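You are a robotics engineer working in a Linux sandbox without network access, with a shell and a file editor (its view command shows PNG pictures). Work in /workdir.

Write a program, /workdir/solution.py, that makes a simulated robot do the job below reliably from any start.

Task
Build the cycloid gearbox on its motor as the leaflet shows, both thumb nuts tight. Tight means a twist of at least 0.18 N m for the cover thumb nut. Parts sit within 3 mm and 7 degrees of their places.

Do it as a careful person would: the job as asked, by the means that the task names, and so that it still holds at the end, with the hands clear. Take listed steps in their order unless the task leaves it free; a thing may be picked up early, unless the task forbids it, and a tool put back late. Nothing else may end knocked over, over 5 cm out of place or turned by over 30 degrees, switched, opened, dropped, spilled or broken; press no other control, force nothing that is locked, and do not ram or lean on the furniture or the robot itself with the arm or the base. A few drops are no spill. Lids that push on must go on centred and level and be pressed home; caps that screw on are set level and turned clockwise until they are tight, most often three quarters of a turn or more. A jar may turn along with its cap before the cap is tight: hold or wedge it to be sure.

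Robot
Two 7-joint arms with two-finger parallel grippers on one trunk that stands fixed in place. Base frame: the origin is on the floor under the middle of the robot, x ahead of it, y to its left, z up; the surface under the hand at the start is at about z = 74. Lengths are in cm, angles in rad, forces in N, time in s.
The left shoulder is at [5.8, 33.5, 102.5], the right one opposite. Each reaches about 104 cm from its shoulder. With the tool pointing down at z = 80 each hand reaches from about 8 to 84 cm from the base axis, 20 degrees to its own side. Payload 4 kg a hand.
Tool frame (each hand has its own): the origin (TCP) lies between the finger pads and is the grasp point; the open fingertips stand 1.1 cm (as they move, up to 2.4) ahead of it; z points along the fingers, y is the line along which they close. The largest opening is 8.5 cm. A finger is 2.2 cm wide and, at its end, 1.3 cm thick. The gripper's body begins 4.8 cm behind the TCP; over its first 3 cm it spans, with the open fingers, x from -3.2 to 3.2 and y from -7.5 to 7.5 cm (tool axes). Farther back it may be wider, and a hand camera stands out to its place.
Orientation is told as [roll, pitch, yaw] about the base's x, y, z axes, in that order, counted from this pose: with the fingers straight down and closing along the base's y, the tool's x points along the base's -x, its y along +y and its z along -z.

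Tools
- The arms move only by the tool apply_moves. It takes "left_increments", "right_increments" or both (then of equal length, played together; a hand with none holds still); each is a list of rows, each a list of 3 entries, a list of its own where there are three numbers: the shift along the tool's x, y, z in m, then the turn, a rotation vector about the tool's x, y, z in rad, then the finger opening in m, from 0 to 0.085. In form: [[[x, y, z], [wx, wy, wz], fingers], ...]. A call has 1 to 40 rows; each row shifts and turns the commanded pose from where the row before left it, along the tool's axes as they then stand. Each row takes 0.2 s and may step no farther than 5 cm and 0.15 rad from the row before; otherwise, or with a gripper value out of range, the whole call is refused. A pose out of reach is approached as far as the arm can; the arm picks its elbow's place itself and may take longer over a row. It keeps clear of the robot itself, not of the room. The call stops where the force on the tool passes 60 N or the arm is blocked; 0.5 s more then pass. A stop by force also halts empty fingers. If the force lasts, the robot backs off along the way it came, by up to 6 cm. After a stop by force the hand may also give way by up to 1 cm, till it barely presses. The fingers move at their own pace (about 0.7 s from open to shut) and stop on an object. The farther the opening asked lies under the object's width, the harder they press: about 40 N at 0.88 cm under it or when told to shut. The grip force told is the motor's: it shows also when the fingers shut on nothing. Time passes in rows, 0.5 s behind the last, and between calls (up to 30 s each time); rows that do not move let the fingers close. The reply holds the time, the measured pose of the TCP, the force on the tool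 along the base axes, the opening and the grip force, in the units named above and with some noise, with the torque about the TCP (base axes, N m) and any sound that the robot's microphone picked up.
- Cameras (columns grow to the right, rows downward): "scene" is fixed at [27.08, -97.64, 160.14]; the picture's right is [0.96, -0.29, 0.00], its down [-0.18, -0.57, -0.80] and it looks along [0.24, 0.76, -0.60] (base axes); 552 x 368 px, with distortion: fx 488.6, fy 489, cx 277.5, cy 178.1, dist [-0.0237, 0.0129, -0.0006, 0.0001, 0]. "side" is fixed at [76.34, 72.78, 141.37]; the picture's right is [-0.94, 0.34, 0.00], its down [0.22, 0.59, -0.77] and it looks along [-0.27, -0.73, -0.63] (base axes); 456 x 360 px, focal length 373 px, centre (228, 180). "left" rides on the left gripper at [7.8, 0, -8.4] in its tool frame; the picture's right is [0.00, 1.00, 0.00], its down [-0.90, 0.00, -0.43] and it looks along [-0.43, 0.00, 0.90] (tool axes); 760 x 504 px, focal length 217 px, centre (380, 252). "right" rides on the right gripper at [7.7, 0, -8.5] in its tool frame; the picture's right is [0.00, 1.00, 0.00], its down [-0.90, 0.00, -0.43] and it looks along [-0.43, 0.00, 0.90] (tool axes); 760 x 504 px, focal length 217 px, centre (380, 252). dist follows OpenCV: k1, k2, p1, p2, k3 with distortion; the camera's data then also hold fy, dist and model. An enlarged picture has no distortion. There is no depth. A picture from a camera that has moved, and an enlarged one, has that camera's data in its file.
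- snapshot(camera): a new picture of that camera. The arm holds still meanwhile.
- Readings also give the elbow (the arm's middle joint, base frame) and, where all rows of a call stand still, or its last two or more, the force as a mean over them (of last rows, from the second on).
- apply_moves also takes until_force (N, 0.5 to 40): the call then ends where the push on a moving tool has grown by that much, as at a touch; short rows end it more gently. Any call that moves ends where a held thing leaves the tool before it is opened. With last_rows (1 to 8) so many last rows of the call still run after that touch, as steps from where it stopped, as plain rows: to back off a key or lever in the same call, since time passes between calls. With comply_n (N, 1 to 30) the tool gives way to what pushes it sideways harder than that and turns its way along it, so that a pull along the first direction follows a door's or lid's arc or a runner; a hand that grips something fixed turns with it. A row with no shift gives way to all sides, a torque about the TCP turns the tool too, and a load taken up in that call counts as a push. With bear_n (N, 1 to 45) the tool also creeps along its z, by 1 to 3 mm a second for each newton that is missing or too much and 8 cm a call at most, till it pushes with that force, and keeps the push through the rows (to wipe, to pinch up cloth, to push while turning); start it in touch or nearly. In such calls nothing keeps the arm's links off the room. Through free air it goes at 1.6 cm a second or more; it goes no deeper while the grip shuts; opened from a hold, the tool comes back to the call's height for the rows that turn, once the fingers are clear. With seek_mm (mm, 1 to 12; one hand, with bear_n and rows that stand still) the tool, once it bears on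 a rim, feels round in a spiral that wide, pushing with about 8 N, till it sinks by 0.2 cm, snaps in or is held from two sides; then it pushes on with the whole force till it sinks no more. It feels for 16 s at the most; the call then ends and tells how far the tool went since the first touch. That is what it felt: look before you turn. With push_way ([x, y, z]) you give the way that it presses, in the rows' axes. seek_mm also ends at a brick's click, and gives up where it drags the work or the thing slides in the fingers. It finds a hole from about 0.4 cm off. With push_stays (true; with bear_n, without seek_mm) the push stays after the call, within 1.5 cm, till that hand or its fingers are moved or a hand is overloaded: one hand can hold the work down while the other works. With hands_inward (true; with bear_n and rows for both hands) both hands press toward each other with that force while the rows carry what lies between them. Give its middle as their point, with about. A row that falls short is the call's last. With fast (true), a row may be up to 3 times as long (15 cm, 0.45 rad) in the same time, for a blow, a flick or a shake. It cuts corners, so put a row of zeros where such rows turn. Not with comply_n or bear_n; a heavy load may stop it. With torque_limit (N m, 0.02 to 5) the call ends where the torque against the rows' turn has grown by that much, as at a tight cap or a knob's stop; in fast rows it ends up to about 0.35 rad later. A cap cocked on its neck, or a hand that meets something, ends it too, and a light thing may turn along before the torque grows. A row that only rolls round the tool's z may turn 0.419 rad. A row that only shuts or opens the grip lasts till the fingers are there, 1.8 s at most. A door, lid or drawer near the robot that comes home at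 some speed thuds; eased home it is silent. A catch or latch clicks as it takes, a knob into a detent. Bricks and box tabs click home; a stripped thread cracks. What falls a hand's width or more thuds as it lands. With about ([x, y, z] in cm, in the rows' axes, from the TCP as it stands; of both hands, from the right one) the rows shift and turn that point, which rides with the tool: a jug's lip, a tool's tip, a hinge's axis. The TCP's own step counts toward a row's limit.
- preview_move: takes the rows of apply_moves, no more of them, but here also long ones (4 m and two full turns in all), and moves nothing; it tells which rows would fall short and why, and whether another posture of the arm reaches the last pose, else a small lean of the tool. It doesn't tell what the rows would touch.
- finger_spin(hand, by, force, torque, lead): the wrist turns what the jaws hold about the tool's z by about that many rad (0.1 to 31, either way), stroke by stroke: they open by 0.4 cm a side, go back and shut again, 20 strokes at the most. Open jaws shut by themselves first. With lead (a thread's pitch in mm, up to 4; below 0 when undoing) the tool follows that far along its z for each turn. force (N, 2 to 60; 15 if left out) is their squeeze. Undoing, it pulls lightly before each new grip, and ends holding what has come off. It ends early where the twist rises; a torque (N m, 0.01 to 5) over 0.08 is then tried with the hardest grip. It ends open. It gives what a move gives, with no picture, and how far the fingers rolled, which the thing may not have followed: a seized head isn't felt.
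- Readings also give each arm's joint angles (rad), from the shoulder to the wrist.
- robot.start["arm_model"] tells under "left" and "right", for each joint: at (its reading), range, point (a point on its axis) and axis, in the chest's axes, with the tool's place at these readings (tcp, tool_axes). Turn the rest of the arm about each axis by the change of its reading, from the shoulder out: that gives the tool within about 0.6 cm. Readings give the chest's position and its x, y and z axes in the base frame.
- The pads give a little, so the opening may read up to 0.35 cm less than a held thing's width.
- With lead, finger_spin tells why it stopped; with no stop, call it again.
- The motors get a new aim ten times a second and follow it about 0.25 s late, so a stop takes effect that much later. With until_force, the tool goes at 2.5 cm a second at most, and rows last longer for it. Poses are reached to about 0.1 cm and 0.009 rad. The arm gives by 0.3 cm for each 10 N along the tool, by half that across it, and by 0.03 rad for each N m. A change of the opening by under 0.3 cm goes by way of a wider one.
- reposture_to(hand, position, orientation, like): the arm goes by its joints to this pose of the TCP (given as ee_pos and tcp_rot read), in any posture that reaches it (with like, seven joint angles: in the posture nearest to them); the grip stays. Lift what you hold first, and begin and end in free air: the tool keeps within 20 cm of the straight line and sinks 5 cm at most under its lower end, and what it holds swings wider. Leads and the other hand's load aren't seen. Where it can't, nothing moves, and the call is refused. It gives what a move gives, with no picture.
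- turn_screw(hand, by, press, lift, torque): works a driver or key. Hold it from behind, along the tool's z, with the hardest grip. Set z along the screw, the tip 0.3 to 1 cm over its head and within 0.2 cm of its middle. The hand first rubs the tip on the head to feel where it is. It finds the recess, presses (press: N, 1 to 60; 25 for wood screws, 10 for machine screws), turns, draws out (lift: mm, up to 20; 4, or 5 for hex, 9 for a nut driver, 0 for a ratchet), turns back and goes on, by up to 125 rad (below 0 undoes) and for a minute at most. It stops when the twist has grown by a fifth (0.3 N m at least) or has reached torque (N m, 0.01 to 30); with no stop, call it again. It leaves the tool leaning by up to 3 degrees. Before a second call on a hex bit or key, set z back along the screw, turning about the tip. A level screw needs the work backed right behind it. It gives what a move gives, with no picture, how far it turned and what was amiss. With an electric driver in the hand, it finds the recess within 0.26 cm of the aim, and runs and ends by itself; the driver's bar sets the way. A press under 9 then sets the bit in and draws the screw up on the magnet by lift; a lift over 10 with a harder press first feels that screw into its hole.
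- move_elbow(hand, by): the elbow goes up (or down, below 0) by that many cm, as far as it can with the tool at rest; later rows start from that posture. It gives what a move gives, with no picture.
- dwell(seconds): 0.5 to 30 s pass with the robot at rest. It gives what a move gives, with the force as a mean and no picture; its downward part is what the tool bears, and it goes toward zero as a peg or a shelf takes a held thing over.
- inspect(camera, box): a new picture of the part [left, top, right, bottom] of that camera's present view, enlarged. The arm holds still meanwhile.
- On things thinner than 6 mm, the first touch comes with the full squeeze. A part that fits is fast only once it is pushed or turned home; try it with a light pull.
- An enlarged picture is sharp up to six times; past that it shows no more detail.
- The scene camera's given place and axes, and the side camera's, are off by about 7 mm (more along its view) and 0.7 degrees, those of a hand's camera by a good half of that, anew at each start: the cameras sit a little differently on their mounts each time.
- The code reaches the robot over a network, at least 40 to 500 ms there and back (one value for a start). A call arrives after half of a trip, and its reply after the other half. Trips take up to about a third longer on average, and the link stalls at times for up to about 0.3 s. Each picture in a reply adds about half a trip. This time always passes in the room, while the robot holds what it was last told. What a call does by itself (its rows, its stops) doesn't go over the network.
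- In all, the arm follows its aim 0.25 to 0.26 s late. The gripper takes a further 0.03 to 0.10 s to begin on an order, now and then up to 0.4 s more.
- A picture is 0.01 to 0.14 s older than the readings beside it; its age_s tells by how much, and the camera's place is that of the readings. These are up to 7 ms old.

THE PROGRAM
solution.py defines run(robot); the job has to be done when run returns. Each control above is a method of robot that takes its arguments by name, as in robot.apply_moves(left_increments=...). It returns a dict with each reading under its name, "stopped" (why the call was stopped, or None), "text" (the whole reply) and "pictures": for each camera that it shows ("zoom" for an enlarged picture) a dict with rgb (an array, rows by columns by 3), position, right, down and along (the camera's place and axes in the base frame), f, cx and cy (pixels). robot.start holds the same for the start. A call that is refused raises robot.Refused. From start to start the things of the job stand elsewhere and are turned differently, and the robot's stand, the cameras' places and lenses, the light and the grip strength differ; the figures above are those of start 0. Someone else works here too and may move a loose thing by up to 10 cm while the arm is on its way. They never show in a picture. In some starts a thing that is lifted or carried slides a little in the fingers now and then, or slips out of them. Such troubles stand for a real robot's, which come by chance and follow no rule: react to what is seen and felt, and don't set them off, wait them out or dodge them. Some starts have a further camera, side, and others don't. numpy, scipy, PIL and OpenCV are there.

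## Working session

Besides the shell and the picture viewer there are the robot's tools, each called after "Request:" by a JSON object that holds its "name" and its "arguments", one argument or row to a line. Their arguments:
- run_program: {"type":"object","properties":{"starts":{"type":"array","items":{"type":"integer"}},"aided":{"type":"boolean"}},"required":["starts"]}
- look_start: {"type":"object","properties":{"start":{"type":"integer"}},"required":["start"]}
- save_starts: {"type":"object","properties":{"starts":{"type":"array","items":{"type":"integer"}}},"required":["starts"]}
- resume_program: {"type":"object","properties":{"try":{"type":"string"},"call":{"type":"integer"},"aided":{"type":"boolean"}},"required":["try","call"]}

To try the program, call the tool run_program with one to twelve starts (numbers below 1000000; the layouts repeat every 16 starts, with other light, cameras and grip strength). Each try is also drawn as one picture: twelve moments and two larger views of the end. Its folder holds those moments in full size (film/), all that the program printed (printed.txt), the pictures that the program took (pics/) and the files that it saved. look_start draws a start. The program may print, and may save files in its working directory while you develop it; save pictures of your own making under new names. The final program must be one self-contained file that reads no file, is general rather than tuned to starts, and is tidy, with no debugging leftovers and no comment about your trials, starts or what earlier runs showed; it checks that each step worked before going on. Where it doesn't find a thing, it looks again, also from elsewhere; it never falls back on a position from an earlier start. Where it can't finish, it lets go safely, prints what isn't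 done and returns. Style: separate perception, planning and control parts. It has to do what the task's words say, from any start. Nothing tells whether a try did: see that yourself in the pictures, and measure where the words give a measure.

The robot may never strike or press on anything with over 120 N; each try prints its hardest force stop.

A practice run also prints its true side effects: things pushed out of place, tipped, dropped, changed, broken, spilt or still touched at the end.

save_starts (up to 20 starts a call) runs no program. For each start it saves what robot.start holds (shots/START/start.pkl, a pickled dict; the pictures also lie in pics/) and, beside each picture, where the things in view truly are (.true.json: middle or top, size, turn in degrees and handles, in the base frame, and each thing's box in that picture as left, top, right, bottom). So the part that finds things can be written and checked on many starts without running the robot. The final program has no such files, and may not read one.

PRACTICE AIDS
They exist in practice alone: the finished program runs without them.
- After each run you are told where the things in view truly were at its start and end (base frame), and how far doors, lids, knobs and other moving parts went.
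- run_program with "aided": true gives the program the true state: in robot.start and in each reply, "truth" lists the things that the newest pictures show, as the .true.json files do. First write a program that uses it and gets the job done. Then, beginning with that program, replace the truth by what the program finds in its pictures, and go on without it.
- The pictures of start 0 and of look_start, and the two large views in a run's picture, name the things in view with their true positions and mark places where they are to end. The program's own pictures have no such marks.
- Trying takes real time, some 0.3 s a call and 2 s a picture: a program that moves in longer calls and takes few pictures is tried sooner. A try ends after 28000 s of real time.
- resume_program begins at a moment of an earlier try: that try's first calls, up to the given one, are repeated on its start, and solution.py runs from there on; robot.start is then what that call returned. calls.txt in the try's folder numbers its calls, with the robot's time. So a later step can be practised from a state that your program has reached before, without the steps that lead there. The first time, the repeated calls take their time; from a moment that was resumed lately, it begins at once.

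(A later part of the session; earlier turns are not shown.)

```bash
        outward = unit((seat - self.bench.housing)[:3, 3] * [1, 1, 0])
        beside = shifted(seat, 0.25 * outward) @ hand.hold
        hand.move(raised(beside, level + 0.5), pace=0.7)
        if not hand.lower(raised(beside, ROLLER_DEPTH + 0.45), 3, 0.35):
            level = ROLLER_DEPTH
            hand.settle(raised(shifted(beside, -0.1 * outward), level + 0.4))
        self.feed(hand, seat, level, 0.04 * outward)

    def start_nut(self, hand, seat, level):
        """Sets a nut on its stud, till a light pull no longer lifts it."""
        finder = HoleFinder(np.zeros(3), hand.tool[:3, 0])
        for _ in range(20):
            hand.tap(shifted(seat, finder.next_aim()) @ hand.hold, level + 0.35, 0.0)
            finder.note(hand.part[:3, 3] - seat[:3, 3], hand.force)
            level = max(stop[2] for stop in finder.stops)
            log('  tap', finder.stops[-1], hand.force)  # DBG
            if hand.lower(raised(hand.aim, 0.45), 4, 0.15):
                hand.held = None
                return
        raise Trouble("the thumb nut does not take the thread")

    def tighten(self, hand, seat):
        """Runs a nut down its stud; it is tight once the twist has been reached twice running, at the cover."""
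        grasp, height, tight = seat @ hand.hold, 0.55, 0
        for _ in range(9):
            reply = hand.call("finger_spin", by=0.3 * TAU if tight else 2.5 * TAU, force=15, torque=NUT_TORQUE, lead=1.0)
            hand.grip = hand.opening
            log('  spin', hand.part[:3, 3] - seat[:3, 3], reply['stopped'], reply['text'].split('fingers rolled')[1][:24].split())  # DBG
            height = max(0.0, height - 0.1 * reply["fingers rolled"] / TAU)
            tight = tight + 1 if "torque asked for" in (reply["stopped"] or "") else 0
            if tight == 2 and height < 0.25:
                return
            hand.move(shifted(hand.aim, seat[:3, 3] + (height + (grasp - seat)[2, 3]) * UP - hand.aim[:3, 3]))
        raise Unfinished("a thumb nut does not come tight")

    def put_in(self, hand, step):
        """Puts what the hand holds into the gearbox; gives the pose of its seat."""
        thing, seat, middle = hand.held, self.line_up(hand, step), np.zeros(3)
        if thing.kind in (*DISCS, BEARING):
            middle = (self.bench.housing @ self.bench.fitted[-1].frame - seat)[:3, 3] * [1, 1, 0]
        if thing.kind is ROLLER:
            self.feed_roller(hand, seat, step.lead_in)
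        else:
            hand.settle(raised(shifted(seat, middle), step.lead_in + 0.5) @ hand.hold)
            if thing.kind is NUT:
                self.start_nut(hand, seat, step.lead_in)
            else:
                self.feed(hand, seat, step.lead_in, middle)
        self.bench.loose.remove(thing)
        thing.frame = raised(inverse(self.bench.housing) @ seat, -step.drop)
        self.bench.fitted.append(thing)
        return seat

    def sits_well(self, hand, thing):
        """Measures where a part of the gearbox sits; tells whether that is its place."""
        housing, kind = self.bench.housing, thing.kind
        view = hand.look(carry(housing @ thing.frame, around(kind, 0.3 * kind.radius)))
        screens = [(HOUSING.shape, housing)] + [(other.kind.shape, housing @ other.frame)
                                                for other in self.bench.fitted if other is not thing]
        score, frame = fit_standing(view, kind, housing @ thing.frame, 0.5, hand.opening, screens)
        frame = inverse(housing) @ frame
        log('fitted', view.n, kind.name, f'{score:.2f}', frame[:3, 3], np.degrees(wrap(yaw_of(frame) - np.pi * (kind in DISCS), kind.period or TAU)).round(1))  # DBG
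        twist = wrap(yaw_of(frame) - yaw_of(thing.frame), kind.period) if kind.period else 0.0
        well = score > 0.38 and distance(frame, thing.frame) < 0.28 and abs(twist) < 0.1
        if well:
            thing.frame = frame
        return well

    def confirm(self, hand, thing):
        """Looks at the part just fitted, from above too where the hand's own place does not do."""
        if thing.kind not in CAMS + DISCS and self.sits_well(hand, thing):
            return True
        point = carry(self.bench.housing @ thing.frame, thing.kind.shape.middle)
        return any(self.face(hand, point, spot) and self.sits_well(hand, thing) for spot in ((7.8, 0, 9), (3, 2, 9)))

    # The steps

    def recover(self, trouble):
        """Gets the hand free and empty, and strikes what is lost from the bench."""
        hand = self.active
        log('TROUBLE', trouble, hand.tool[:3, 3], hand.opening)  # DBG
        if isinstance(trouble, Lost) and trouble.thing in self.bench.loose:
            self.bench.loose.remove(trouble.thing)
            self.last_seen[trouble.thing.kind] = carry(trouble.thing.frame, trouble.thing.kind.shape.middle)
            hand.set_grip(open_for(trouble.thing.kind))
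        self.lift(hand)
        if hand.held:
            self.put_aside(hand)

    def fit(self, step):
        """Gets a part into the gearbox, by way of the bench where it must; gives the hand and the seat."""
        trouble = None
        for _ in range(14):
            try:
                if trouble:
                    self.recover(trouble)
                    trouble = None
                while step.kind.name in self.bench.missing():
                    self.look_for(step.kind)
                place = self.bench.housing @ step.seat
                thing = min((thing for thing in self.bench.loose if thing.kind is step.kind),
                            key=lambda thing: (bool(self.bench.floor_of(thing)), distance(thing.frame, place)))
                plan = self.take(thing, step)
                if plan.spot is None:
                    return plan.hand, self.put_in(plan.hand, step)
                self.set_down(plan.hand, plan.spot)
            except Trouble as new_trouble:
                trouble = new_trouble
        raise Unfinished(f"the {step.kind.name} could not be fitted: {trouble}")

    def do(self, step):
        """Fits the step's part and makes sure of it."""
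        for _ in range(3):
            hand, seat = self.fit(step)
            thing = self.bench.fitted[-1]
            if step.kind is NUT:
                self.tighten(hand, seat)
                return self.lift(hand)
            self.let_go(hand, release_for(step.kind))
            self.lift(hand)
            if self.confirm(hand, thing):
                if step.kind in DISCS: self.sits_well(hand, self.bench.fitted[-2])  # DBG
                return None
            self.bench.fitted.remove(thing)
            self.last_seen[step.kind] = seat[:3, 3]
        raise Unfinished(f"the {step.kind.name} does not sit in its place")

    def withdraw(self):
        """Sets down what is still held, and takes the hand clear."""
        hand = self.active
        for _ in range(3 if hand else 0):
            try:
                if hand.held:
                    self.lift(hand)
                    self.put_aside(hand)
                return self.go(hand, rest_pose(hand))
            except (Trouble, Unfinished) as trouble:
                print(trouble)
        return None


def run(robot):
    job, steps, done = Job(robot), STEPS, 0
    try:
        job.begin()
        steps = ordered_steps(job.hands, job.bench)
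        for step in steps:
            log('== step', done, round(_time.time() - _T0))  # DBG
            job.do(step)
            done += 1
        log('DONE', round(_time.time() - _T0))  # DBG
        print("The gearbox is built and both thumb nuts are tight.")
    except (Trouble, Unfinished) as trouble:
        log('GAVE UP', trouble)  # DBG
        print(f"Stopped: {trouble}. Not fitted: {', '.join(step.kind.name for step in steps[done:])}.")
    job.withdraw()


E
cat > e5.py <<'E'
from ed import *
sub('g_control.py','class Trouble(Exception):','''class Unfinished(Exception):
    """The job cannot go on."""


class Trouble(Exception):''')
sub('b_shapes.py','RACK_FLOOR = 0.6','ROLLER_DEPTH = 1.0\nRACK_FLOOR = 0.6')
sub('f_plan.py','ring(ROLLER_RING, 8) - UP]','ring(ROLLER_RING, 8) - ROLLER_DEPTH * UP]')
between('/workdir/dbg.py','def save(job,i):','def truth_of','''_T0=_time.time()
def dbg_locate(job,views,kind,middle,radius,score,frame):
    b=job.bench;key=kind.name.split()[-1] if kind not in CAMS+DISCS else kind.name.split()[0]
    mid=None if frame is None else carry(frame,[0,0,kind.height/2])
    c=sorted([x for x in _things() if key in x['name'] and (key!='cover' or 'nut' not in x['name'])],key=lambda x:norm(np.array(x['centre'])-(middle if mid is None else mid)))[:1]
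    log('locate',[v.n for v in views],kind.name,'at',middle.round(1),f'{score:.2f}',None if mid is None else (mid.round(2),round(np.degrees(lean_of(frame)))),'true',[(x['centre'],x['tilt']) for x in c])
    pickle.dump(dict(n=[v.n for v in views],kind=kind.name,middle=middle,radius=radius,score=score,frame=frame,truth=_things(),table=b.table,housing=b.housing,rack=b.rack,loose=[(t.kind.name,t.frame) for t in b.loose],fitted=[(t.kind.name,t.frame) for t in b.fitted]),open(f'loc{views[0].n:03d}.pkl','wb'))
''')
E
python3 e5.py; cat > probe.py <<'E'
_run=run
def run(robot):
    _run(Counted(robot))
E
cat > mk.sh <<'E'
#!/bin/bash
cat src/[a-h]_*.py dbg.py ${1:-probe.py} > solution.py; python3 -m py_compile solution.py && python3 -m pyflakes solution.py 2>/dev/null | head
E
./mk.sh; cat t17.py | head -40; grep -n XXX src/*
```

```text
from t16 import *
B=load('benches.pkl')
for s in map(int,sys.argv[1:]):
    b=undump(B[s]);b.map_surroundings();st=load(f'shots/{s}/start.pkl');H=[FH(st,x) for x in SIDES];line=f'{s}:';t0=time.time()
    for step in ordered_steps(H,b):
        th=[t for t in b.loose if t.kind is step.kind][0]
        for k in range(3):
            p=make_plan(H,b,th,step)
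            if p is None: line+=f' {step.kind.name[:3]}:NONE';break
            if p.spot is None:
                hold=inverse(th.frame)@p.grasp;m,seat=best_seat(p.hand,Room(b,th),step,hold)
                g=Room(b,th).clearance([seat@hold],gripper_points(release_for(step.kind)))[0]
                g0=Room(b,th).clearance([p.grasp],gripper_points(open_for(step.kind)))[0]
                line+=f" {step.kind.name[0]}:{p.hand.side[0]}"+(f"T{norm(hold[:2,2]):.1f}" if norm(hold[:2,2])>.01 else "")+(f"({g0:.1f},{g:.2f})" if g0<1 or g<.1 else "")
                break
            line+=f' [{p.hand.side[0]} t{norm(tool_angles(p.grasp)[1]):.1f} {p.spot[0,3]:.0f},{p.spot[1,3]:.0f}]';th.frame=p.spot
        b.loose.remove(th);b.fitted.append(Thing(step.kind,step.seat))
    print(line,round(time.time()-t0),flush=True)
```

```bash
cd /workdir; ls; wc -l src/*.py; cat mk.sh; cat dbg.py; cat probe.py
```

```text
__pycache__
an1.py
an2.py
an3.py
an4.py
benches.pkl
cal0.npy
cal1.npy
dbg.py
dev.py
e1.py
e2.py
e3.py
e4.py
e5.py
ed.py
fitdim.py
geo.py
holds.py
lg.sh
lib0.py
mk.sh
mos.py
pics
probe.py
probe_lat.py
probe_map.py
probe_nut.py
probe_play.py
runs
shots
show.py
solution.py
src
src_027
start0
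t1.py
t10.py
t11.py
t12.py
t13.py
t14.py
t15.py
t16.py
t17.py
t18.py
t19.py
t2.py
t20.py
t21.py
t22.py
t23.py
t24.py
t25.py
t26.py
t27.py
t28.py
t29.py
t3.py
t30.py
t4.py
t5.py
t6.py
t7.py
t8.py
t9.py
v
   94 src/a_geometry.py
  235 src/b_shapes.py
  330 src/c_vision.py
  255 src/d_survey.py
   87 src/e_reach.py
  331 src/f_plan.py
  177 src/g_control.py
  420 src/h_job.py
 1929 total
#!/bin/bash
cat src/[a-h]_*.py dbg.py ${1:-probe.py} > solution.py; python3 -m py_compile solution.py && python3 -m pyflakes solution.py 2>/dev/null | head
import pickle, time as _time
_N=[0]
_pic=Hand.picture
def _picture(self,middle,zoom):
    v=_pic(self,middle,zoom);_N[0]+=1
    import sys
    who=[];f=sys._getframe(1)
    while f and len(who)<4:
        if f.f_code.co_name not in('look','_picture'): who.append(f.f_code.co_name)
        f=f.f_back
    v.n=_N[0]
    ok,buf=cv2.imencode('.png',v.rgb)
    c=v.stated
    pickle.dump(dict(png=buf,f=v.focal,cx=v.centre[0]+.5,cy=v.centre[1]+.5,position=c[:3,3],right=c[:3,0],down=c[:3,1],along=c[:3,2],mount=self.mount,tool=v.tool,opening=self.opening,side=self.side,who=who,housing=self.housing,clock=self.reply['clock']),open('v%03d.pkl'%_N[0],'wb'))
    return v
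Hand.picture=_picture
np.set_printoptions(suppress=True,precision=3,linewidth=160)
_C=[0]
_LOG=open('log.txt','w')
def log(*a):
    print(f'[{_C[0]}]',*a,file=_LOG,flush=True)
class Counted:
    def __init__(s,r): s._r=r;s.start=r.start;s.Refused=r.Refused
    def __getattr__(s,n):
        f=getattr(s._r,n)
        def g(**k):
            _C[0]+=1;r=f(**k)
            if n=='inspect': _T[:]=[r.get('truth',[])]
            if n=='inspect' and 'truth' in r and _C[0]>55:
                t=truth_of(r,('cam','disc','flange','bearing','cover','nut'))
                if t: log('      truth',[x for x in t if 'cam' in x[0] or x[0] in('yellow','green ')])
            if n not in('inspect',):
                open('replies.txt','a').write(f"[{_C[0]}] {n} {({a:(b if 'incr' not in a else len(b)) for a,b in k.items()})}\n{r['text']}\n")
            return r
        return g
_T=[[]]
def _things():
    t=_T[0];return t.get('things',[]) if isinstance(t,dict) else t
def dbg_held(hand,found):
    k=hand.held.kind;mid=carry(found,[0,0,k.height/2])
    c=[x for x in _things() if norm(np.array(x['centre'])-mid)<1.5 and k.name.split()[0] in x['name']]
    if c: log('      theld',np.round(hand.tool[:3,:3].T@(np.array(c[0]['centre'])-mid),2),'tilt',c[0]['tilt'],round(np.degrees(lean_of(found)),1))
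def dbg_all():
    log('      all',[(x['name'][:6],x['centre'],x['yaw'],x['tilt']) for x in _things() if x['tilt']>3 or x['centre'][2]<76.5])
_T0=_time.time()
def dbg_locate(job,views,kind,middle,radius,score,frame):
    b=job.bench;key=kind.name.split()[-1] if kind not in CAMS+DISCS else kind.name.split()[0]
    mid=None if frame is None else carry(frame,[0,0,kind.height/2])
    c=sorted([x for x in _things() if key in x['name'] and (key!='cover' or 'nut' not in x['name'])],key=lambda x:norm(np.array(x['centre'])-(middle if mid is None else mid)))[:1]
    log('locate',[v.n for v in views],kind.name,'at',middle.round(1),f'{score:.2f}',None if mid is None else (mid.round(2),round(np.degrees(lean_of(frame)))),'true',[(x['centre'],x['tilt']) for x in c])
    pickle.dump(dict(n=[v.n for v in views],kind=kind.name,middle=middle,radius=radius,score=score,frame=frame,truth=_things(),table=b.table,housing=b.housing,rack=b.rack,loose=[(t.kind.name,t.frame) for t in b.loose],fitted=[(t.kind.name,t.frame) for t in b.fitted]),open(f'loc{views[0].n:03d}.pkl','wb'))
def truth_of(r,names=('cam','disc')):
    t=r.get('truth',[]);t=t.get('things',[]) if isinstance(t,dict) else t
    return [(x['name'][:6],x['centre'],x['yaw'],x['tilt']) for x in t if any(n in x['name'] for n in names) and x['centre'][2]>79.5]
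_run=run
def run(robot):
    _run(Counted(robot))
```

```bash
cd /workdir; cat src/a_geometry.py src/b_shapes.py
```

```text
"""Builds the cycloid gearbox on its motor, in the order of the leaflet.

Lengths are in cm, angles in rad, forces in N. A pose is a 4 x 4 matrix in the base frame.
The file has five parts: geometry, perception, planning, control and the job itself.
"""
import collections
import functools
import itertools
import re

import cv2
import numpy as np
from scipy.optimize import least_squares
from scipy.spatial.transform import Rotation

# ======================================================================================
# Geometry
# ======================================================================================

TAU = 2 * np.pi
UP = np.array([0.0, 0.0, 1.0])
FINGERS_DOWN = np.diag([-1.0, 1.0, -1.0])


def pose(position=(0, 0, 0), rotation=np.eye(3)):
    matrix = np.eye(4)
    matrix[:3, :3] = rotation
    matrix[:3, 3] = position
    return matrix


def turn(vector):
    return Rotation.from_rotvec(vector).as_matrix()


def turn_vector(rotation):
    return Rotation.from_matrix(rotation).as_rotvec()


def upright(position, yaw=0.0):
    return pose(position, turn(yaw * UP))


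def shifted(frame, shift):
    return pose(frame[:3, 3] + shift, frame[:3, :3])


def raised(frame, height):
    return shifted(frame, height * UP)


def carry(frame, points):
    return np.asarray(points, float) @ frame[:3, :3].T + frame[:3, 3]


def inverse(frame):
    return np.linalg.inv(frame)


def yaw_of(frame):
    return np.arctan2(frame[1, 0] - frame[0, 1], frame[0, 0] + frame[1, 1])


def lean_of(frame):
    return np.arccos(np.clip(frame[2, 2], -1, 1))


def wrap(angle, period=TAU):
    return (angle + period / 2) % period - period / 2


def norm(vectors):
    return np.linalg.norm(vectors, axis=-1)


def unit(vectors):
    vectors = np.asarray(vectors, float)
    return vectors / np.maximum(norm(vectors), 1e-12)[..., None]


def distance(one, other):
    """How far two poses lie apart, seen from above."""
    return norm(one[:2, 3] - other[:2, 3])


def heading(angle):
    angle = np.asarray(angle, float)
    return np.stack([np.cos(angle), np.sin(angle), np.zeros_like(angle)], -1)


def ring(radius, count, phase=0.0):
    return radius * heading(phase + np.arange(count) * TAU / count)


# ======================================================================================
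# The kit: sizes and shapes. A part's frame lies under its middle, z up.
# ======================================================================================

TABLE_HEIGHT = 74.0
ECCENTRICITY = 0.2
LOBE_PITCH = TAU / 7
ROLLER_RING = 3.3
PIN_RING = 1.84
POST_OFFSET = 6.4
PLATE_HEIGHT = 6.2
POST_TOP = 3.75
STUD_TOP = 5.35
SHAFT_TOP = 3.0
ROLLER_LENGTH = 4.6
ROLLER_DEPTH = 1.0
RACK_FLOOR = 0.6
RACK_SLOTS = np.array([[x, y, RACK_FLOOR] for x in (-6.3, -2.1, 2.1, 6.3) for y in (-2.5, 2.5)])


def finger_tip(opening):
    """How far the fingertips stand ahead of the TCP."""
    return np.sqrt(5.7 ** 2 - (opening / 2 - 0.55) ** 2) - 3.3


class Shape:
    """The edges by which a thing is recognised, and the cylinders of it that hide edges."""

    def __init__(self, middle):
        self.middle = np.array([0, 0, middle], float)
        self.loops, self.shafts, self.solids = [], [], []

    def loop(self, points, outward, slopes=(0, 90), polar=0, skyline=False):
        """A level edge between two faces that slope toward `outward` by `slopes` degrees.

        `polar` is 1 where the outward side is the brighter one, -1 where it is the darker.
        A `skyline` edge counts only where it stands against the background."""
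        faces = [np.sin(a) * outward + np.cos(a) * UP for a in np.radians(slopes)]
        self.loops.append((points, outward, faces, polar, skyline))
        return self

    def rim(self, radius, height, slopes=(0, 90), polar=0, at=(0, 0), count=None, skyline=False):
        outward = ring(1.0, count or int(np.clip(40 * radius, 16, 64)))
        return self.loop(radius * outward + [at[0], at[1], height], outward, slopes, polar, skyline)

    def hole(self, radius, height, polar=1, at=(0, 0), count=None):
        return self.rim(radius, height, (0, -90), polar, at, count)

    def contour(self, points, height, slopes=(0, 90), polar=0):
        """A closed edge through `points`, which run anticlockwise."""
        along = unit(np.roll(points, -1, 0) - np.roll(points, 1, 0))
        return self.loop(points + height * UP, np.cross(along, UP), slopes, polar)

    def solid(self, radius, low, high, at=(0, 0)):
        self.solids.append((np.array(at[:2], float), radius, low, high))
        return self

    def shaft(self, radius, low, high, at=(0, 0), count=10):
        """A cylinder that is recognised by its two sides."""
        self.shafts.append((np.array([at[0], at[1], 0.0]), radius, np.linspace(low, high, count)))
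        return self

    def hides(self, points, eye):
        hidden = np.zeros(len(points), bool)
        rays = eye - points
        for at, radius, low, high in self.solids:
            rise = np.where(np.abs(rays[:, 2]) < 1e-6, 1e-6, rays[:, 2])
            ends = np.sort(np.clip((np.array([low + 0.02, high - 0.02]) - points[:, 2:]) / rise[:, None], 0, 1))
            start, run = points[:, :2] - at, rays[:, :2]
            nearest = np.clip(-np.sum(start * run, 1) / np.maximum(np.sum(run * run, 1), 1e-9), *ends.T)
            hidden |= (ends[:, 1] > ends[:, 0]) & (norm(start + nearest[:, None] * run) < radius - 0.02)
        return hidden

    def edges_from(self, eye):
        """Points, tangents, outward sides, polarities and edge numbers that face `eye`."""
        found = []
        for points, outward, faces, polar, skyline in self.loops:
            facing = np.sum(np.array(faces) * unit(eye - points), -1)
            seen = (facing.max(0) > 0.08) & ((facing.min(0) < 0.05) | (not skyline))
            found.append((points[seen], np.cross(UP, outward[seen]), outward[seen], np.full(seen.sum(), polar)))
        for at, radius, heights in self.shafts:
            offset = (eye - at)[:2]
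            half = np.arccos(min(1.0, radius / max(norm(offset), 1e-6)))
            outward = np.repeat(heading(np.arctan2(offset[1], offset[0]) + np.array([-half, half])), len(heights), 0)
            points = at + radius * outward + np.tile(heights, 2)[:, None] * UP
            found.append((points, np.tile(UP, (len(points), 1)), outward, np.zeros(len(points), int)))
        groups = np.concatenate([np.full(len(item[0]), k) for k, item in enumerate(found)])
        columns = [np.concatenate(column) for column in zip(*found)] + [groups]
        seen = ~self.hides(columns[0], eye)
        return [column[seen] for column in columns]


def cam_shape(bore):
    """The flat of the bore, and the black mark beside it, lie toward +x."""
    shape = Shape(1.2).solid(1.1, 0, 1.1)
    shape.rim(0.985, 1.2, (0, 45)).rim(1.1, 1.06, (45, 90)).rim(1.33, 0.1, (0, 90))
    arc = heading(np.linspace(0.9, TAU - 0.9, 20))
    shape.loop(0.47 * arc + [bore, 0, 1.2], arc, (0, -90), 0)
    mark = np.array([1.06 * bore + 0.54, 0, 1.21])
    for outward, half, across, count in ((0, 0.09, 0.2, 12), (np.pi, 0.09, 0.2, 12),
                                         (np.pi / 2, 0.24, 0.04, 4), (-np.pi / 2, 0.24, 0.04, 4)):
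        line = np.linspace(-across, across, count)[:, None] * heading(outward + np.pi / 2)
        shape.loop(mark + half * heading(outward) + line, np.tile(heading(outward), (count, 1)), (0, 0), 1)
    return shape


def disc_shape(lobe_at_hole):
    """One of the seven holes lies toward +x."""
    angles = np.arange(126) * TAU / 126
    sign = 1 if lobe_at_hole else -1
    path = ROLLER_RING * heading(angles) + sign * ECCENTRICITY * heading(8 * angles)
    along = unit(np.roll(path, -1, 0) - np.roll(path, 1, 0))
    shape = Shape(1.0).contour(path - 0.545 * np.cross(along, UP), 1.0).hole(1.13, 1.0, 0)
    for at in ring(PIN_RING, 7):
        shape.hole(0.45, 1.0, 0, at)
    return shape


def rhombus(end, side):
    """The outline of the housing's plate and of the cover: long along x."""
    slope = np.arccos((side - end) / POST_OFFSET)
    tip = np.array([POST_OFFSET, 0, 0])
    quarter = np.vstack([tip + end * heading(np.linspace(0, slope, 5)[:-1] + slope / 8),
                         np.linspace(tip + end * heading(slope), side * heading(slope), 14)[1:-1],
                         side * heading(np.linspace(slope, np.pi / 2, 8)[:-1])])
    half = np.vstack([quarter, quarter[::-1] * [-1, 1, 1]])
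    return np.vstack([half, -half])


def housing_shape(outline=False):
    """Its frame lies on the plate at the motor's shaft; x points along the posts, as the shaft's flat does."""
    shape = Shape(0.0).solid(0.45, 0, SHAFT_TOP)
    if outline:
        shape.contour(rhombus(1.2, 4.3), 0.0)
    for at in ring(ROLLER_RING, 8):
        shape.hole(0.53, 0.0, 1, at, 24)
    for side in (-1, 1):
        shape.solid(0.85, 0, POST_TOP, (side * POST_OFFSET, 0)).solid(0.35, 0, STUD_TOP, (side * POST_OFFSET, 0))
    return shape


def cover_shape():
    shape = Shape(0.7).solid(2.2, 0, 1.8).contour(rhombus(1.2, 4.3), 0.7).rim(2.2, 1.8).hole(1.28, 1.8, 0)
    for side in (-1, 1):
        shape.hole(0.34, 0.7, 0, (side * POST_OFFSET, 0), 24)
    return shape


def flange_shape():
    shape = Shape(2.45).solid(2.39, 2.0, 2.45).solid(0.83, 2.45, 5.65).shaft(0.84, 3.0, 5.5)
    shape.rim(2.39, 2.45).rim(2.39, 2.02, (90, 180)).rim(1.08, 2.65, (0, 90))
    return shape.rim(0.83, 5.66, (45, 90), count=64, skyline=True).rim(0.7, 5.8, (0, 45), count=64, skyline=True)


def flange_pins():
    """One of the seven pins lies toward +x; from above, only the tips of the nearest ones show."""
    shape = Shape(1.0).solid(2.45, 1.95, 2.5)
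    for at in ring(PIN_RING, 7):
        shape.shaft(0.2, 0.15, 1.9, at, 36).rim(0.19, 0.08, (90, 150), at=at, count=24).solid(0.19, 0.1, 2.0, at)
    return shape


def bearing_shape():
    return Shape(1.0).rim(1.75, 1.0).rim(1.48, 1.0, (0, 0), 1).rim(1.13, 1.0, (0, 0), -1).hole(0.87, 1.0, 0)


def nut_shape():
    return Shape(1.5).rim(1.36, 1.5).rim(0.47, 1.52, (0, 0), -1, count=32).hole(0.32, 1.48, 1, count=24)


def roller_top():
    return Shape(ROLLER_LENGTH).solid(0.5, 0.3, 4.3).rim(0.375, ROLLER_LENGTH, (0, 45), count=32)


def roller_foot():
    return Shape(0.0).solid(0.45, 0.12, 4.5).rim(0.45, 0.12, (90, 135), count=64)


def tumbled_shape(cylinders):
    """The edges of a stack of cylinders (radius, low, high) that may lie any way up."""
    shape = Shape(max(high for _, _, high in cylinders) / 2)
    for radius, low, high in cylinders:
        shape.solid(radius, low, high).rim(radius, high).rim(radius, low, (90, 180))
        if high - low > 0.6:
            shape.shaft(radius, low + 0.15, high - 0.15, count=int(6 * (high - low)))
    return shape


class Kind:
    """A sort of part. `body` lists its cylinders as (x, radius, low, high); it looks the same after a
    turn by `period`. The fingers take it by its `width`, with their tips `tip` over its foot."""

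    def __init__(self, name, colour, shape, body, period, width, tip):
        self.name, self.colour, self.shape, self.body = name, colour, shape, body
        self.period, self.width, self.tip = period, width, tip
        self.height = max(high for _, _, _, high in body)
        self.radius = max(abs(x) + radius for x, radius, _, _ in body)
        self.tumbled, self.most_lean, self.rests = shape, 0.8, ()

    def topples(self, cylinders, most_lean, rests):
        """Marks a part that can fall over; it is stood up again by way of the leans in `rests`."""
        self.tumbled, self.most_lean, self.rests = tumbled_shape(cylinders), most_lean, rests

    def yaws(self, step):
        """Turns that cover all ways in which it can stand."""
        return np.linspace(0, self.period, max(1, int(round(self.period / step))), endpoint=False)


def rhombus_body(low, high):
    return [(x, 4.3 - 3.1 * abs(x) / POST_OFFSET, low, high) for x in np.linspace(-POST_OFFSET, POST_OFFSET, 7)]


CAM_BODY = [(0, 1.1, 0, 1.2), (0, 1.3, 0, 0.15)]
YELLOW_CAM = Kind("yellow cam", "yellow", cam_shape(-ECCENTRICITY), CAM_BODY, TAU, 2.2, 0.35)
GREEN_CAM = Kind("green cam", "green", cam_shape(ECCENTRICITY), CAM_BODY, TAU, 2.2, 0.35)
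ORANGE_DISC = Kind("orange disc", "orange", disc_shape(True), [(0, 2.95, 0, 1)], LOBE_PITCH, 5.6, 0.25)
BLUE_DISC = Kind("blue disc", "blue", disc_shape(False), [(0, 2.95, 0, 1)], LOBE_PITCH, 5.6, 0.25)
ROLLER = Kind("roller", "grey", roller_top(), [(0, 0.5, 0, ROLLER_LENGTH)], 0, 1.0, 3.45)
FLANGE = Kind("flange", "red", flange_shape(), [(0, 2.4, 0, 2.45), (0, 0.85, 2.45, 5.8)], LOBE_PITCH, 1.66, 3.6)
BEARING = Kind("bearing", "grey", bearing_shape(), [(0, 1.75, 0, 1)], 0, 3.5, 0.3)
COVER = Kind("cover", "grey", cover_shape(), rhombus_body(0, 0.7) + [(0, 2.2, 0.7, 1.8)], np.pi, 4.35, 1.0)
NUT = Kind("thumb nut", "grey", nut_shape(), [(0, 1.4, 0, 1.5)], 0, 2.75, 0.3)
HOUSING = Kind("housing", "grey", housing_shape(True), rhombus_body(-PLATE_HEIGHT, 0) + [(0, 0.4, 0, SHAFT_TOP)]
               + [(x, radius, 0, top) for x in (-POST_OFFSET, POST_OFFSET)
                  for radius, top in ((0.8, POST_TOP), (0.5, STUD_TOP))], np.pi, 0, 0)
FLANGE_PINS, ROLLER_FOOT = flange_pins(), roller_foot()
CAMS, DISCS = (YELLOW_CAM, GREEN_CAM), (ORANGE_DISC, BLUE_DISC)
for cam in CAMS:
    cam.topples([(1.1, 0.12, 1.17), (1.33, 0, 0.12)], np.pi, (0.3, 1.78))
ROLLER.topples([(0.5, 0.04, ROLLER_LENGTH - 0.04)], np.pi / 2, (0, np.pi / 2))
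FLANGE.topples([(2.39, 2.0, 2.45), (0.84, 2.65, 5.75)], 2.2, (0, 1.41))
NUT.topples([(1.37, 0, 1.5)], np.pi / 2, (0, np.pi / 2))
KIT = [YELLOW_CAM, ORANGE_DISC, GREEN_CAM, BLUE_DISC] + 8 * [ROLLER] + [FLANGE, BEARING, COVER, NUT, NUT]
```

```bash
cd /workdir; cat src/c_vision.py
```

```text
# ======================================================================================
# Perception: pictures, and fitting the edges of a known shape to them
# ======================================================================================

class View:
    """A picture and its camera. `mount` is the camera's offset from its stated place."""

    def __init__(self, picture, mount=np.zeros(6), tool=None):
        self.rgb = picture["rgb"]
        self.focal = picture["f"]
        self.centre = np.array([picture["cx"], picture["cy"]]) - 0.5
        self.stated = stated_camera(picture)
        self.tool = tool
        self.remount(mount)
        self._tones = None

    def remount(self, mount):
        self.camera = self.stated @ pose(mount[:3], turn(mount[3:]))
        self.eye = self.camera[:3, 3]
        return self

    def project(self, points):
        local = (np.asarray(points, float) - self.eye) @ self.camera[:3, :3]
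        return self.centre + self.focal * local[..., :2] / np.maximum(local[..., 2:], 1e-3)

    def rays(self, pixels):
        flat = (np.asarray(pixels, float) - self.centre) / self.focal
        return np.concatenate([flat, np.ones_like(flat[..., :1])], -1) @ self.camera[:3, :3].T

    def on_level(self, pixels, height):
        rays = self.rays(pixels)
        return self.eye + rays * (height - self.eye[2]) / np.minimum(rays[..., 2:], -1e-3)

    def cm_per_pixel(self, point):
        return ((point - self.eye) @ self.camera[:3, 2]) / self.focal

    def shows(self, pixels, border=2):
        size = np.array(self.rgb.shape[1::-1])
        return np.all((pixels >= border) & (pixels < size - border), axis=-1)

    @property
    def tones(self):
        """Log brightness, red over green and blue over green; their steps ignore the light."""
        if self._tones is None:
            level = 0.15 * float(np.median(self.rgb)) + 5
            logs = np.log(cv2.GaussianBlur(self.rgb.astype(np.float32), (0, 0), 0.8) + level)
            red, green, blue = cv2.split(logs)
            self._tones = cv2.merge([(red + green + blue) / 3, red - green, blue - green])
        return self._tones


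def stated_camera(picture):
    u, _, v = np.linalg.svd(np.array([picture["right"], picture["down"], picture["along"]]).T)
    return pose(picture["position"], u @ v)


def sample(image, pixels):
    pixels = np.asarray(pixels, np.float32)
    return cv2.remap(image, pixels[..., 0], pixels[..., 1], cv2.INTER_LINEAR,
                     borderMode=cv2.BORDER_REPLICATE)


class Outline:
    """The edges of a shape that a view can show with the shape at a given pose."""

    def __init__(self, view, shape, frame, grip=None, screens=()):
        eye = carry(inverse(frame), view.eye)
        points, tangents, sides, polar, groups = shape.edges_from(eye)
        world = carry(frame, points)
        pixels = view.project(world)
        keep = view.shows(pixels, 4)
        if grip is not None:
            keep &= ~behind_fingers(view, world, grip)
        for screen, place in screens:
            back = inverse(place)
            keep &= ~screen.hides(carry(back, world), carry(back, view.eye))
        along = unit(view.project(carry(frame, points + 0.01 * tangents)) - pixels)
        normals = np.stack([along[:, 1], -along[:, 0]], 1)
        outward = view.project(carry(frame, points + 0.01 * sides)) - pixels
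        normals *= np.where(np.sum(outward * normals, 1) < 0, -1, 1)[:, None]
        self.view = view
        self.points, self.pixels, self.normals = points[keep], pixels[keep], normals[keep]
        self.polar, self.groups = polar[keep], groups[keep]

    def lock_on(self, reach):
        """Finds the picture's edge across each point, within `reach` pixels."""
        steps = np.arange(-np.ceil(reach) - 1, np.ceil(reach) + 1.01, 0.5)
        lines = self.pixels[:, None] + steps[None, :, None] * self.normals[:, None]
        slope = 2 * np.gradient(sample(self.view.tones, lines), axis=1)
        polar = self.polar[:, None]
        strength = np.where(polar == 0, norm(slope), np.maximum(slope[..., 0] * polar, 0))
        peak = np.zeros_like(strength, bool)
        peak[:, 1:-1] = (strength[:, 1:-1] >= strength[:, :-2]) & (strength[:, 1:-1] > strength[:, 2:])
        appeal = np.sqrt(strength) * peak * np.exp(-0.5 * (steps / reach) ** 2)
        best = np.clip(appeal.argmax(1), 1, len(steps) - 2)
        rows = np.arange(len(best))
        before, top, after = (strength[rows, best + k] for k in (-1, 0, 1))
        fraction = np.clip(0.5 * (before - after) / np.minimum(before - 2 * top + after, -1e-6), -1, 1)
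        self.found = self.pixels + (steps[best] + 0.5 * fraction)[:, None] * self.normals
        self.weights = np.clip((top * peak[rows, best] - 0.008) / 0.025, 0, 1)
        return self

    def misses(self, frame):
        return np.sum((self.view.project(carry(frame, self.points)) - self.found) * self.normals, 1)


def behind_fingers(view, points, grip):
    """Which points the fingers of the camera's own hand hide, at the opening `grip`."""
    back = inverse(view.tool)
    eye, local = carry(back, view.eye), carry(back, points)
    path = local[:, None] + np.linspace(0.005, 0.6, 60)[None, :, None] * (eye - local)[:, None]
    x, y, z = np.abs(path[..., 0]), np.abs(path[..., 1]) - grip / 2, path[..., 2] - finger_tip(grip)
    finger = (x < 1.2) & (y > -0.05) & (y < 1.45) & (z < 0.1) & (z > -3.7)
    knuckle = (x < 2.1) & (y > -0.3) & (y < 3.4) & (z <= -3.5)
    body = (x < 3.3) & (path[..., 2] < -4.6)
    return np.any(finger | knuckle | body, axis=1)


class Slider:
    """Scores outlines that lie among `pixels` at every shift across the picture of up to `radius`."""

    def __init__(self, view, pixels, resolution, radius, grain):
        self.low = np.maximum(pixels.min(0) - radius / resolution - 8, 0).astype(int)
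        high = (pixels.max(0) + radius / resolution + 9).astype(int)
        self.scale = min(1.0, resolution / grain)
        self.span = int(np.ceil(radius * self.scale / resolution))
        tones = cv2.resize(view.tones[self.low[1]:high[1], self.low[0]:high[0]], None, fx=self.scale, fy=self.scale,
                           interpolation=cv2.INTER_AREA)
        self.down, self.across = np.gradient(cv2.GaussianBlur(tones, (0, 0), 0.8), axis=(0, 1))
        self.layers = {}

    def layer(self, direction, polar):
        if (direction, polar) not in self.layers:
            cos, sin = np.float32(heading(direction * TAU / 16)[:2])
            slope, skew = cos * self.across + sin * self.down, sin * self.across - cos * self.down
            strength = (norm(slope) if polar == 0 else slope[..., 0] * polar) - 0.5 * norm(skew)
            self.layers[direction, polar] = np.pad(strength / (np.abs(strength) + 0.04), self.span)
        return self.layers[direction, polar]

    def scores(self, outline):
        size = 2 * self.span + 1
        spots = np.round((outline.pixels - self.low + 0.5) * self.scale - 0.5).astype(int)
        spots = np.clip(spots, 0, np.array(self.down.shape[1::-1]) - 1)
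        directions = np.round(np.arctan2(*outline.normals.T[::-1]) * 16 / TAU).astype(int) % 16
        total = np.zeros((size, size), np.float32)
        for (u, v), direction, polar in zip(spots.tolist(), directions.tolist(), outline.polar.tolist()):
            total += self.layer(direction, polar)[v:v + size, u:u + size]
        return total

    def cells(self, shifts):
        """The rows and columns of the scores for shifts given in pixels."""
        return tuple(np.clip(np.round(shifts * self.scale).astype(int) + self.span, 0, 2 * self.span).T[::-1])


def search(view, shape, frames, radius, grain=0.05, grip=None, screens=()):
    """Slides each of `frames` across the picture by up to `radius`; gives (score, pose), best first."""
    outlines = [(frame, Outline(view, shape, frame, grip, screens)) for frame in frames]
    outlines = [(frame, outline) for frame, outline in outlines if len(outline.points) >= 8]
    if not outlines:
        return []
    pixels = [outline.pixels for _, outline in outlines]
    slider = Slider(view, np.vstack(pixels), view.cm_per_pixel(carry(frames[0], shape.middle)), radius, grain)
    results = []
    for frame, outline in outlines:
        total = slider.scores(outline) / max(len(outline.points), 0.8 * max(map(len, pixels)))
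        v, u = np.unravel_index(total.argmax(), total.shape)
        anchor = carry(frame, shape.middle)
        pixel = view.project(anchor) + (np.array([u, v]) - slider.span) / slider.scale
        results.append((float(total[v, u]), shifted(frame, view.on_level(pixel, anchor[2]) - anchor)))
    return sorted(results, key=lambda result: -result[0])


def refine(views, shape, frame, spread, reaches=(0.12, 0.06, 0.035), grip=None, screens=(), prior=None,
           axes=np.eye(3)):
    """Fits the pose to the edges in `views`; gives it and the share of edges that agree with it.

    `spread` tells how far the pose may lie from `prior`: three shifts, then three turns, along `axes`."""
    prior = frame if prior is None else prior
    pivot = carry(prior, shape.middle)
    spread = np.maximum(spread, 1e-4)

    def placed(values):
        change = values * spread
        return pose(pivot + axes @ change[:3], turn(axes @ change[3:])) @ shifted(prior, -pivot)

    offsets = np.array([carry(frame, shape.middle) - pivot, turn_vector(frame[:3, :3] @ prior[:3, :3].T)])
    values = np.where(spread > 1e-4, (offsets @ axes).ravel() / spread, 0)
    outlines = []
    for reach in (*reaches, reaches[-1]):
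        outlines = [Outline(view, shape, placed(values), grip, screens) for view in views]
        outlines = [outline.lock_on(max(1.5, reach / outline.view.cm_per_pixel(pivot)))
                    for outline in outlines if len(outline.points) >= 8]
        if not outlines:
            return frame, 0.0

        def costs(change):
            trial = values + change
            terms = [trial]
            for outline in outlines:
                width = max(0.6, 0.25 * reach / outline.view.cm_per_pixel(pivot))
                miss = outline.misses(placed(trial)) / width
                terms.append(0.7 * outline.weights * np.sign(miss) * np.sqrt(np.log1p(miss ** 2)))
            return np.concatenate(terms)

        values = values + least_squares(costs, np.zeros(6), method="lm", max_nfev=80, xtol=1e-4, ftol=1e-4).x
    frame = placed(values)
    agree = [(np.abs(outline.misses(frame)) < max(1.0, 0.02 / outline.view.cm_per_pixel(pivot)))
             & (outline.weights > 0.3) for outline in outlines]
    return frame, float(np.mean(np.concatenate(agree)))


def calibrate(views, shape, frame):
    """Fits the camera's mount and the pose of a level shape to many views of it.

    Gives both, and the typical miss in pixels."""
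    outlines = []
    for view in views:
        for _, start in search(view, shape, [frame], 2.0):
            fitted, agreement = refine([view], shape, start, (0.5, 0.5, 0.5, 0, 0, 0.04), (0.2, 0.1, 0.05))
            if agreement > 0.3:
                outlines.append(Outline(view, shape, fitted).lock_on(2.5))
    if len(outlines) < 5:
        return np.zeros(6), frame, np.inf

    def misses(values):
        for outline in outlines:
            outline.view.remount(values[:6])
        terms = [outline.weights * outline.misses(upright(values[6:9], values[9])) for outline in outlines]
        return np.concatenate(terms + [values[:6] / np.repeat([1.0, 0.015], 3)])

    values = np.r_[np.zeros(6), frame[:3, 3], yaw_of(frame)]
    for width in (5.0, 0.7):
        values = least_squares(misses, values, loss="soft_l1", f_scale=width, x_scale="jac").x
    return values[:6], upright(values[6:9], values[9]), float(np.median(np.abs(misses(values))))


def edge_score(view, shape, frame, grip):
    """How well the picture shows the edges of a shape at just this pose."""
    outline = Outline(view, shape, frame, grip)
    if len(outline.points) < 8:
        return 0.0
    across, along = (norm(np.subtract(*sample(view.tones, [outline.pixels + step, outline.pixels - step])))
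                     for step in (1.5 * outline.normals, 1.5 * outline.normals[:, ::-1] * [1, -1]))
    strength = across - 0.5 * along
    return float(np.mean(strength / (np.abs(strength) + 0.1)))


def fit_pins(view, frame, grip):
    """Turns the pose of the flange so that its pins lie where the picture shows them."""
    turns = FLANGE.yaws(0.01)
    scores = np.array([edge_score(view, FLANGE_PINS, frame @ upright((0, 0, 0), yaw), grip) for yaw in turns])
    scores += 0.6 * (np.roll(scores, 1) + np.roll(scores, -1))
    return frame @ upright((0, 0, 0), wrap(turns[scores.argmax()], LOBE_PITCH))


def finger_middle(view, grip):
    """Where along the tool's y the picture shows the middle between the fingers."""
    across = np.arange(-190, 191) * 0.01
    points = [[(1.1, y, finger_tip(grip) - back) for y in across + np.sign(across) * (grip / 2 - 0.25)]
              for back in np.linspace(0.3, 2.0, 16)]
    brightness = sample(view.tones[..., 0], view.project(carry(view.tool, points)))
    edges = np.sqrt(np.median(np.abs(np.gradient(brightness, axis=1)), 0)) * (np.abs(across) > 0.045)
    edges -= edges.mean()
    return 0.005 * (np.convolve(edges, edges)[330:431].argmax() - 50)


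def greyness(view, frame):
    """By how much the top of a roller at `frame` is greyer than the rest of the picture."""
    blue_over_red = view.tones[..., 2] - view.tones[..., 1]
    spots = view.project(carry(frame, ring(0.2, 8) + ROLLER_LENGTH * UP))
    return np.median(sample(blue_over_red, spots[None])) - np.median(blue_over_red[::4, ::4])


def fit_standing(view, kind, frame, radius, grip, screens=()):
    """The score and the pose of an upright part within `radius` of `frame`."""
    keyed = kind.period > 0 and kind is not FLANGE
    turns = wrap(kind.yaws(0.1 / kind.radius), kind.period) if keyed else [0.0]
    frames = [frame @ upright((0, 0, 0), yaw) for yaw in turns]
    if kind is ROLLER and radius > 0.6:
        steps = np.arange(0.3 - radius, radius, 0.6)
        results = search(view, kind.shape, [shifted(frame, (x, y, 0)) for x in steps for y in steps], 0.4, grip=grip)
        results = ((score, found) for score, found in results if greyness(view, found) > 0.12
                   and not behind_fingers(view, carry(found, [kind.shape.middle]), grip)[0])
    else:
        results = iter(search(view, kind.shape, frames, radius, grip=grip, screens=screens))
    score, found = next(results, (0.0, frame))
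    return score, refine([view], kind.shape, found, (0.3, 0.3, 0, 0, 0, 0.1 * keyed), grip=grip, screens=screens)[0]


def fit_roller_in_hand(view, frame, grip):
    """Finds each end of the roller along the pads; the foot is likelier where it hangs as it did."""
    across = np.cross(view.tool[:3, 1], frame[:3, 2])
    shifts = np.arange(-50, 51) * 0.02

    def end(shape, expected, doubt):
        scores = np.array([edge_score(view, shape, shifted(frame, shift * across), grip) for shift in shifts])
        best = (scores - doubt * (1 - np.exp(-((shifts - expected) / 0.12) ** 2))).argmax()
        near = np.maximum(scores - 0.7 * scores[best], 1e-6) * (np.abs(shifts - shifts[best]) < 0.05)
        return scores[best], np.average(shifts, weights=near)

    score, top = end(ROLLER.shape, 0.0, 0.05)
    clarity, foot = end(ROLLER_FOOT, top, 0.22)
    foot = top + (foot - top) * np.clip((clarity - 0.15) / 0.15, 0, 1)
    swing = turn(np.cross(frame[:3, 2], across) * (top - foot) / ROLLER_LENGTH)
    return score, pose(frame[:3, 3] + foot * across, swing @ frame[:3, :3])


def fit_in_hand(view, kind, frame, grip):
    """The score and the pose of a part that sits between the fingers about at `frame`.

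    It may have slid along the pads or turned; a tall part may also have swung about the line of closing."""
    axes = view.tool[:3, :3]
    if kind not in DISCS:
        off_middle = carry(inverse(view.tool), carry(frame, kind.tip * UP))[1] - finger_middle(view, grip)
        frame = shifted(frame, -off_middle * axes[:, 1])
    if kind is ROLLER:
        return fit_roller_in_hand(view, frame, grip)
    pivot, tall = carry(frame, kind.shape.middle), kind is FLANGE
    keyed = kind.period > 0 and not tall
    swings = np.arange(-3, 4) * 0.04 if tall else [0.0]
    spins = np.arange(-3, 4) * 0.08 / kind.radius if keyed else [0.0]
    frames = [pose(pivot + slide * axes[:, 0], turn(swing * axes[:, 1]) @ turn(spin * frame[:3, 2]))
              @ shifted(frame, -pivot) for slide in np.arange(-2, 3) * 0.25 for swing in swings for spin in spins]
    score, found = (search(view, kind.shape, frames, 0.14, grip=grip) + [(0.0, frame)])[0]
    level = turn(np.cross(axes[:, 2], -frame[:3, 2])) @ axes
    spread = (0.3, 0.3, 0, 0, 0.1 * tall, 0.1 * keyed)
    found = refine([view], kind.shape, found, spread, grip=grip, prior=frame, axes=level)[0]
    return score, fit_pins(view, found, grip) if kind is FLANGE else found
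```

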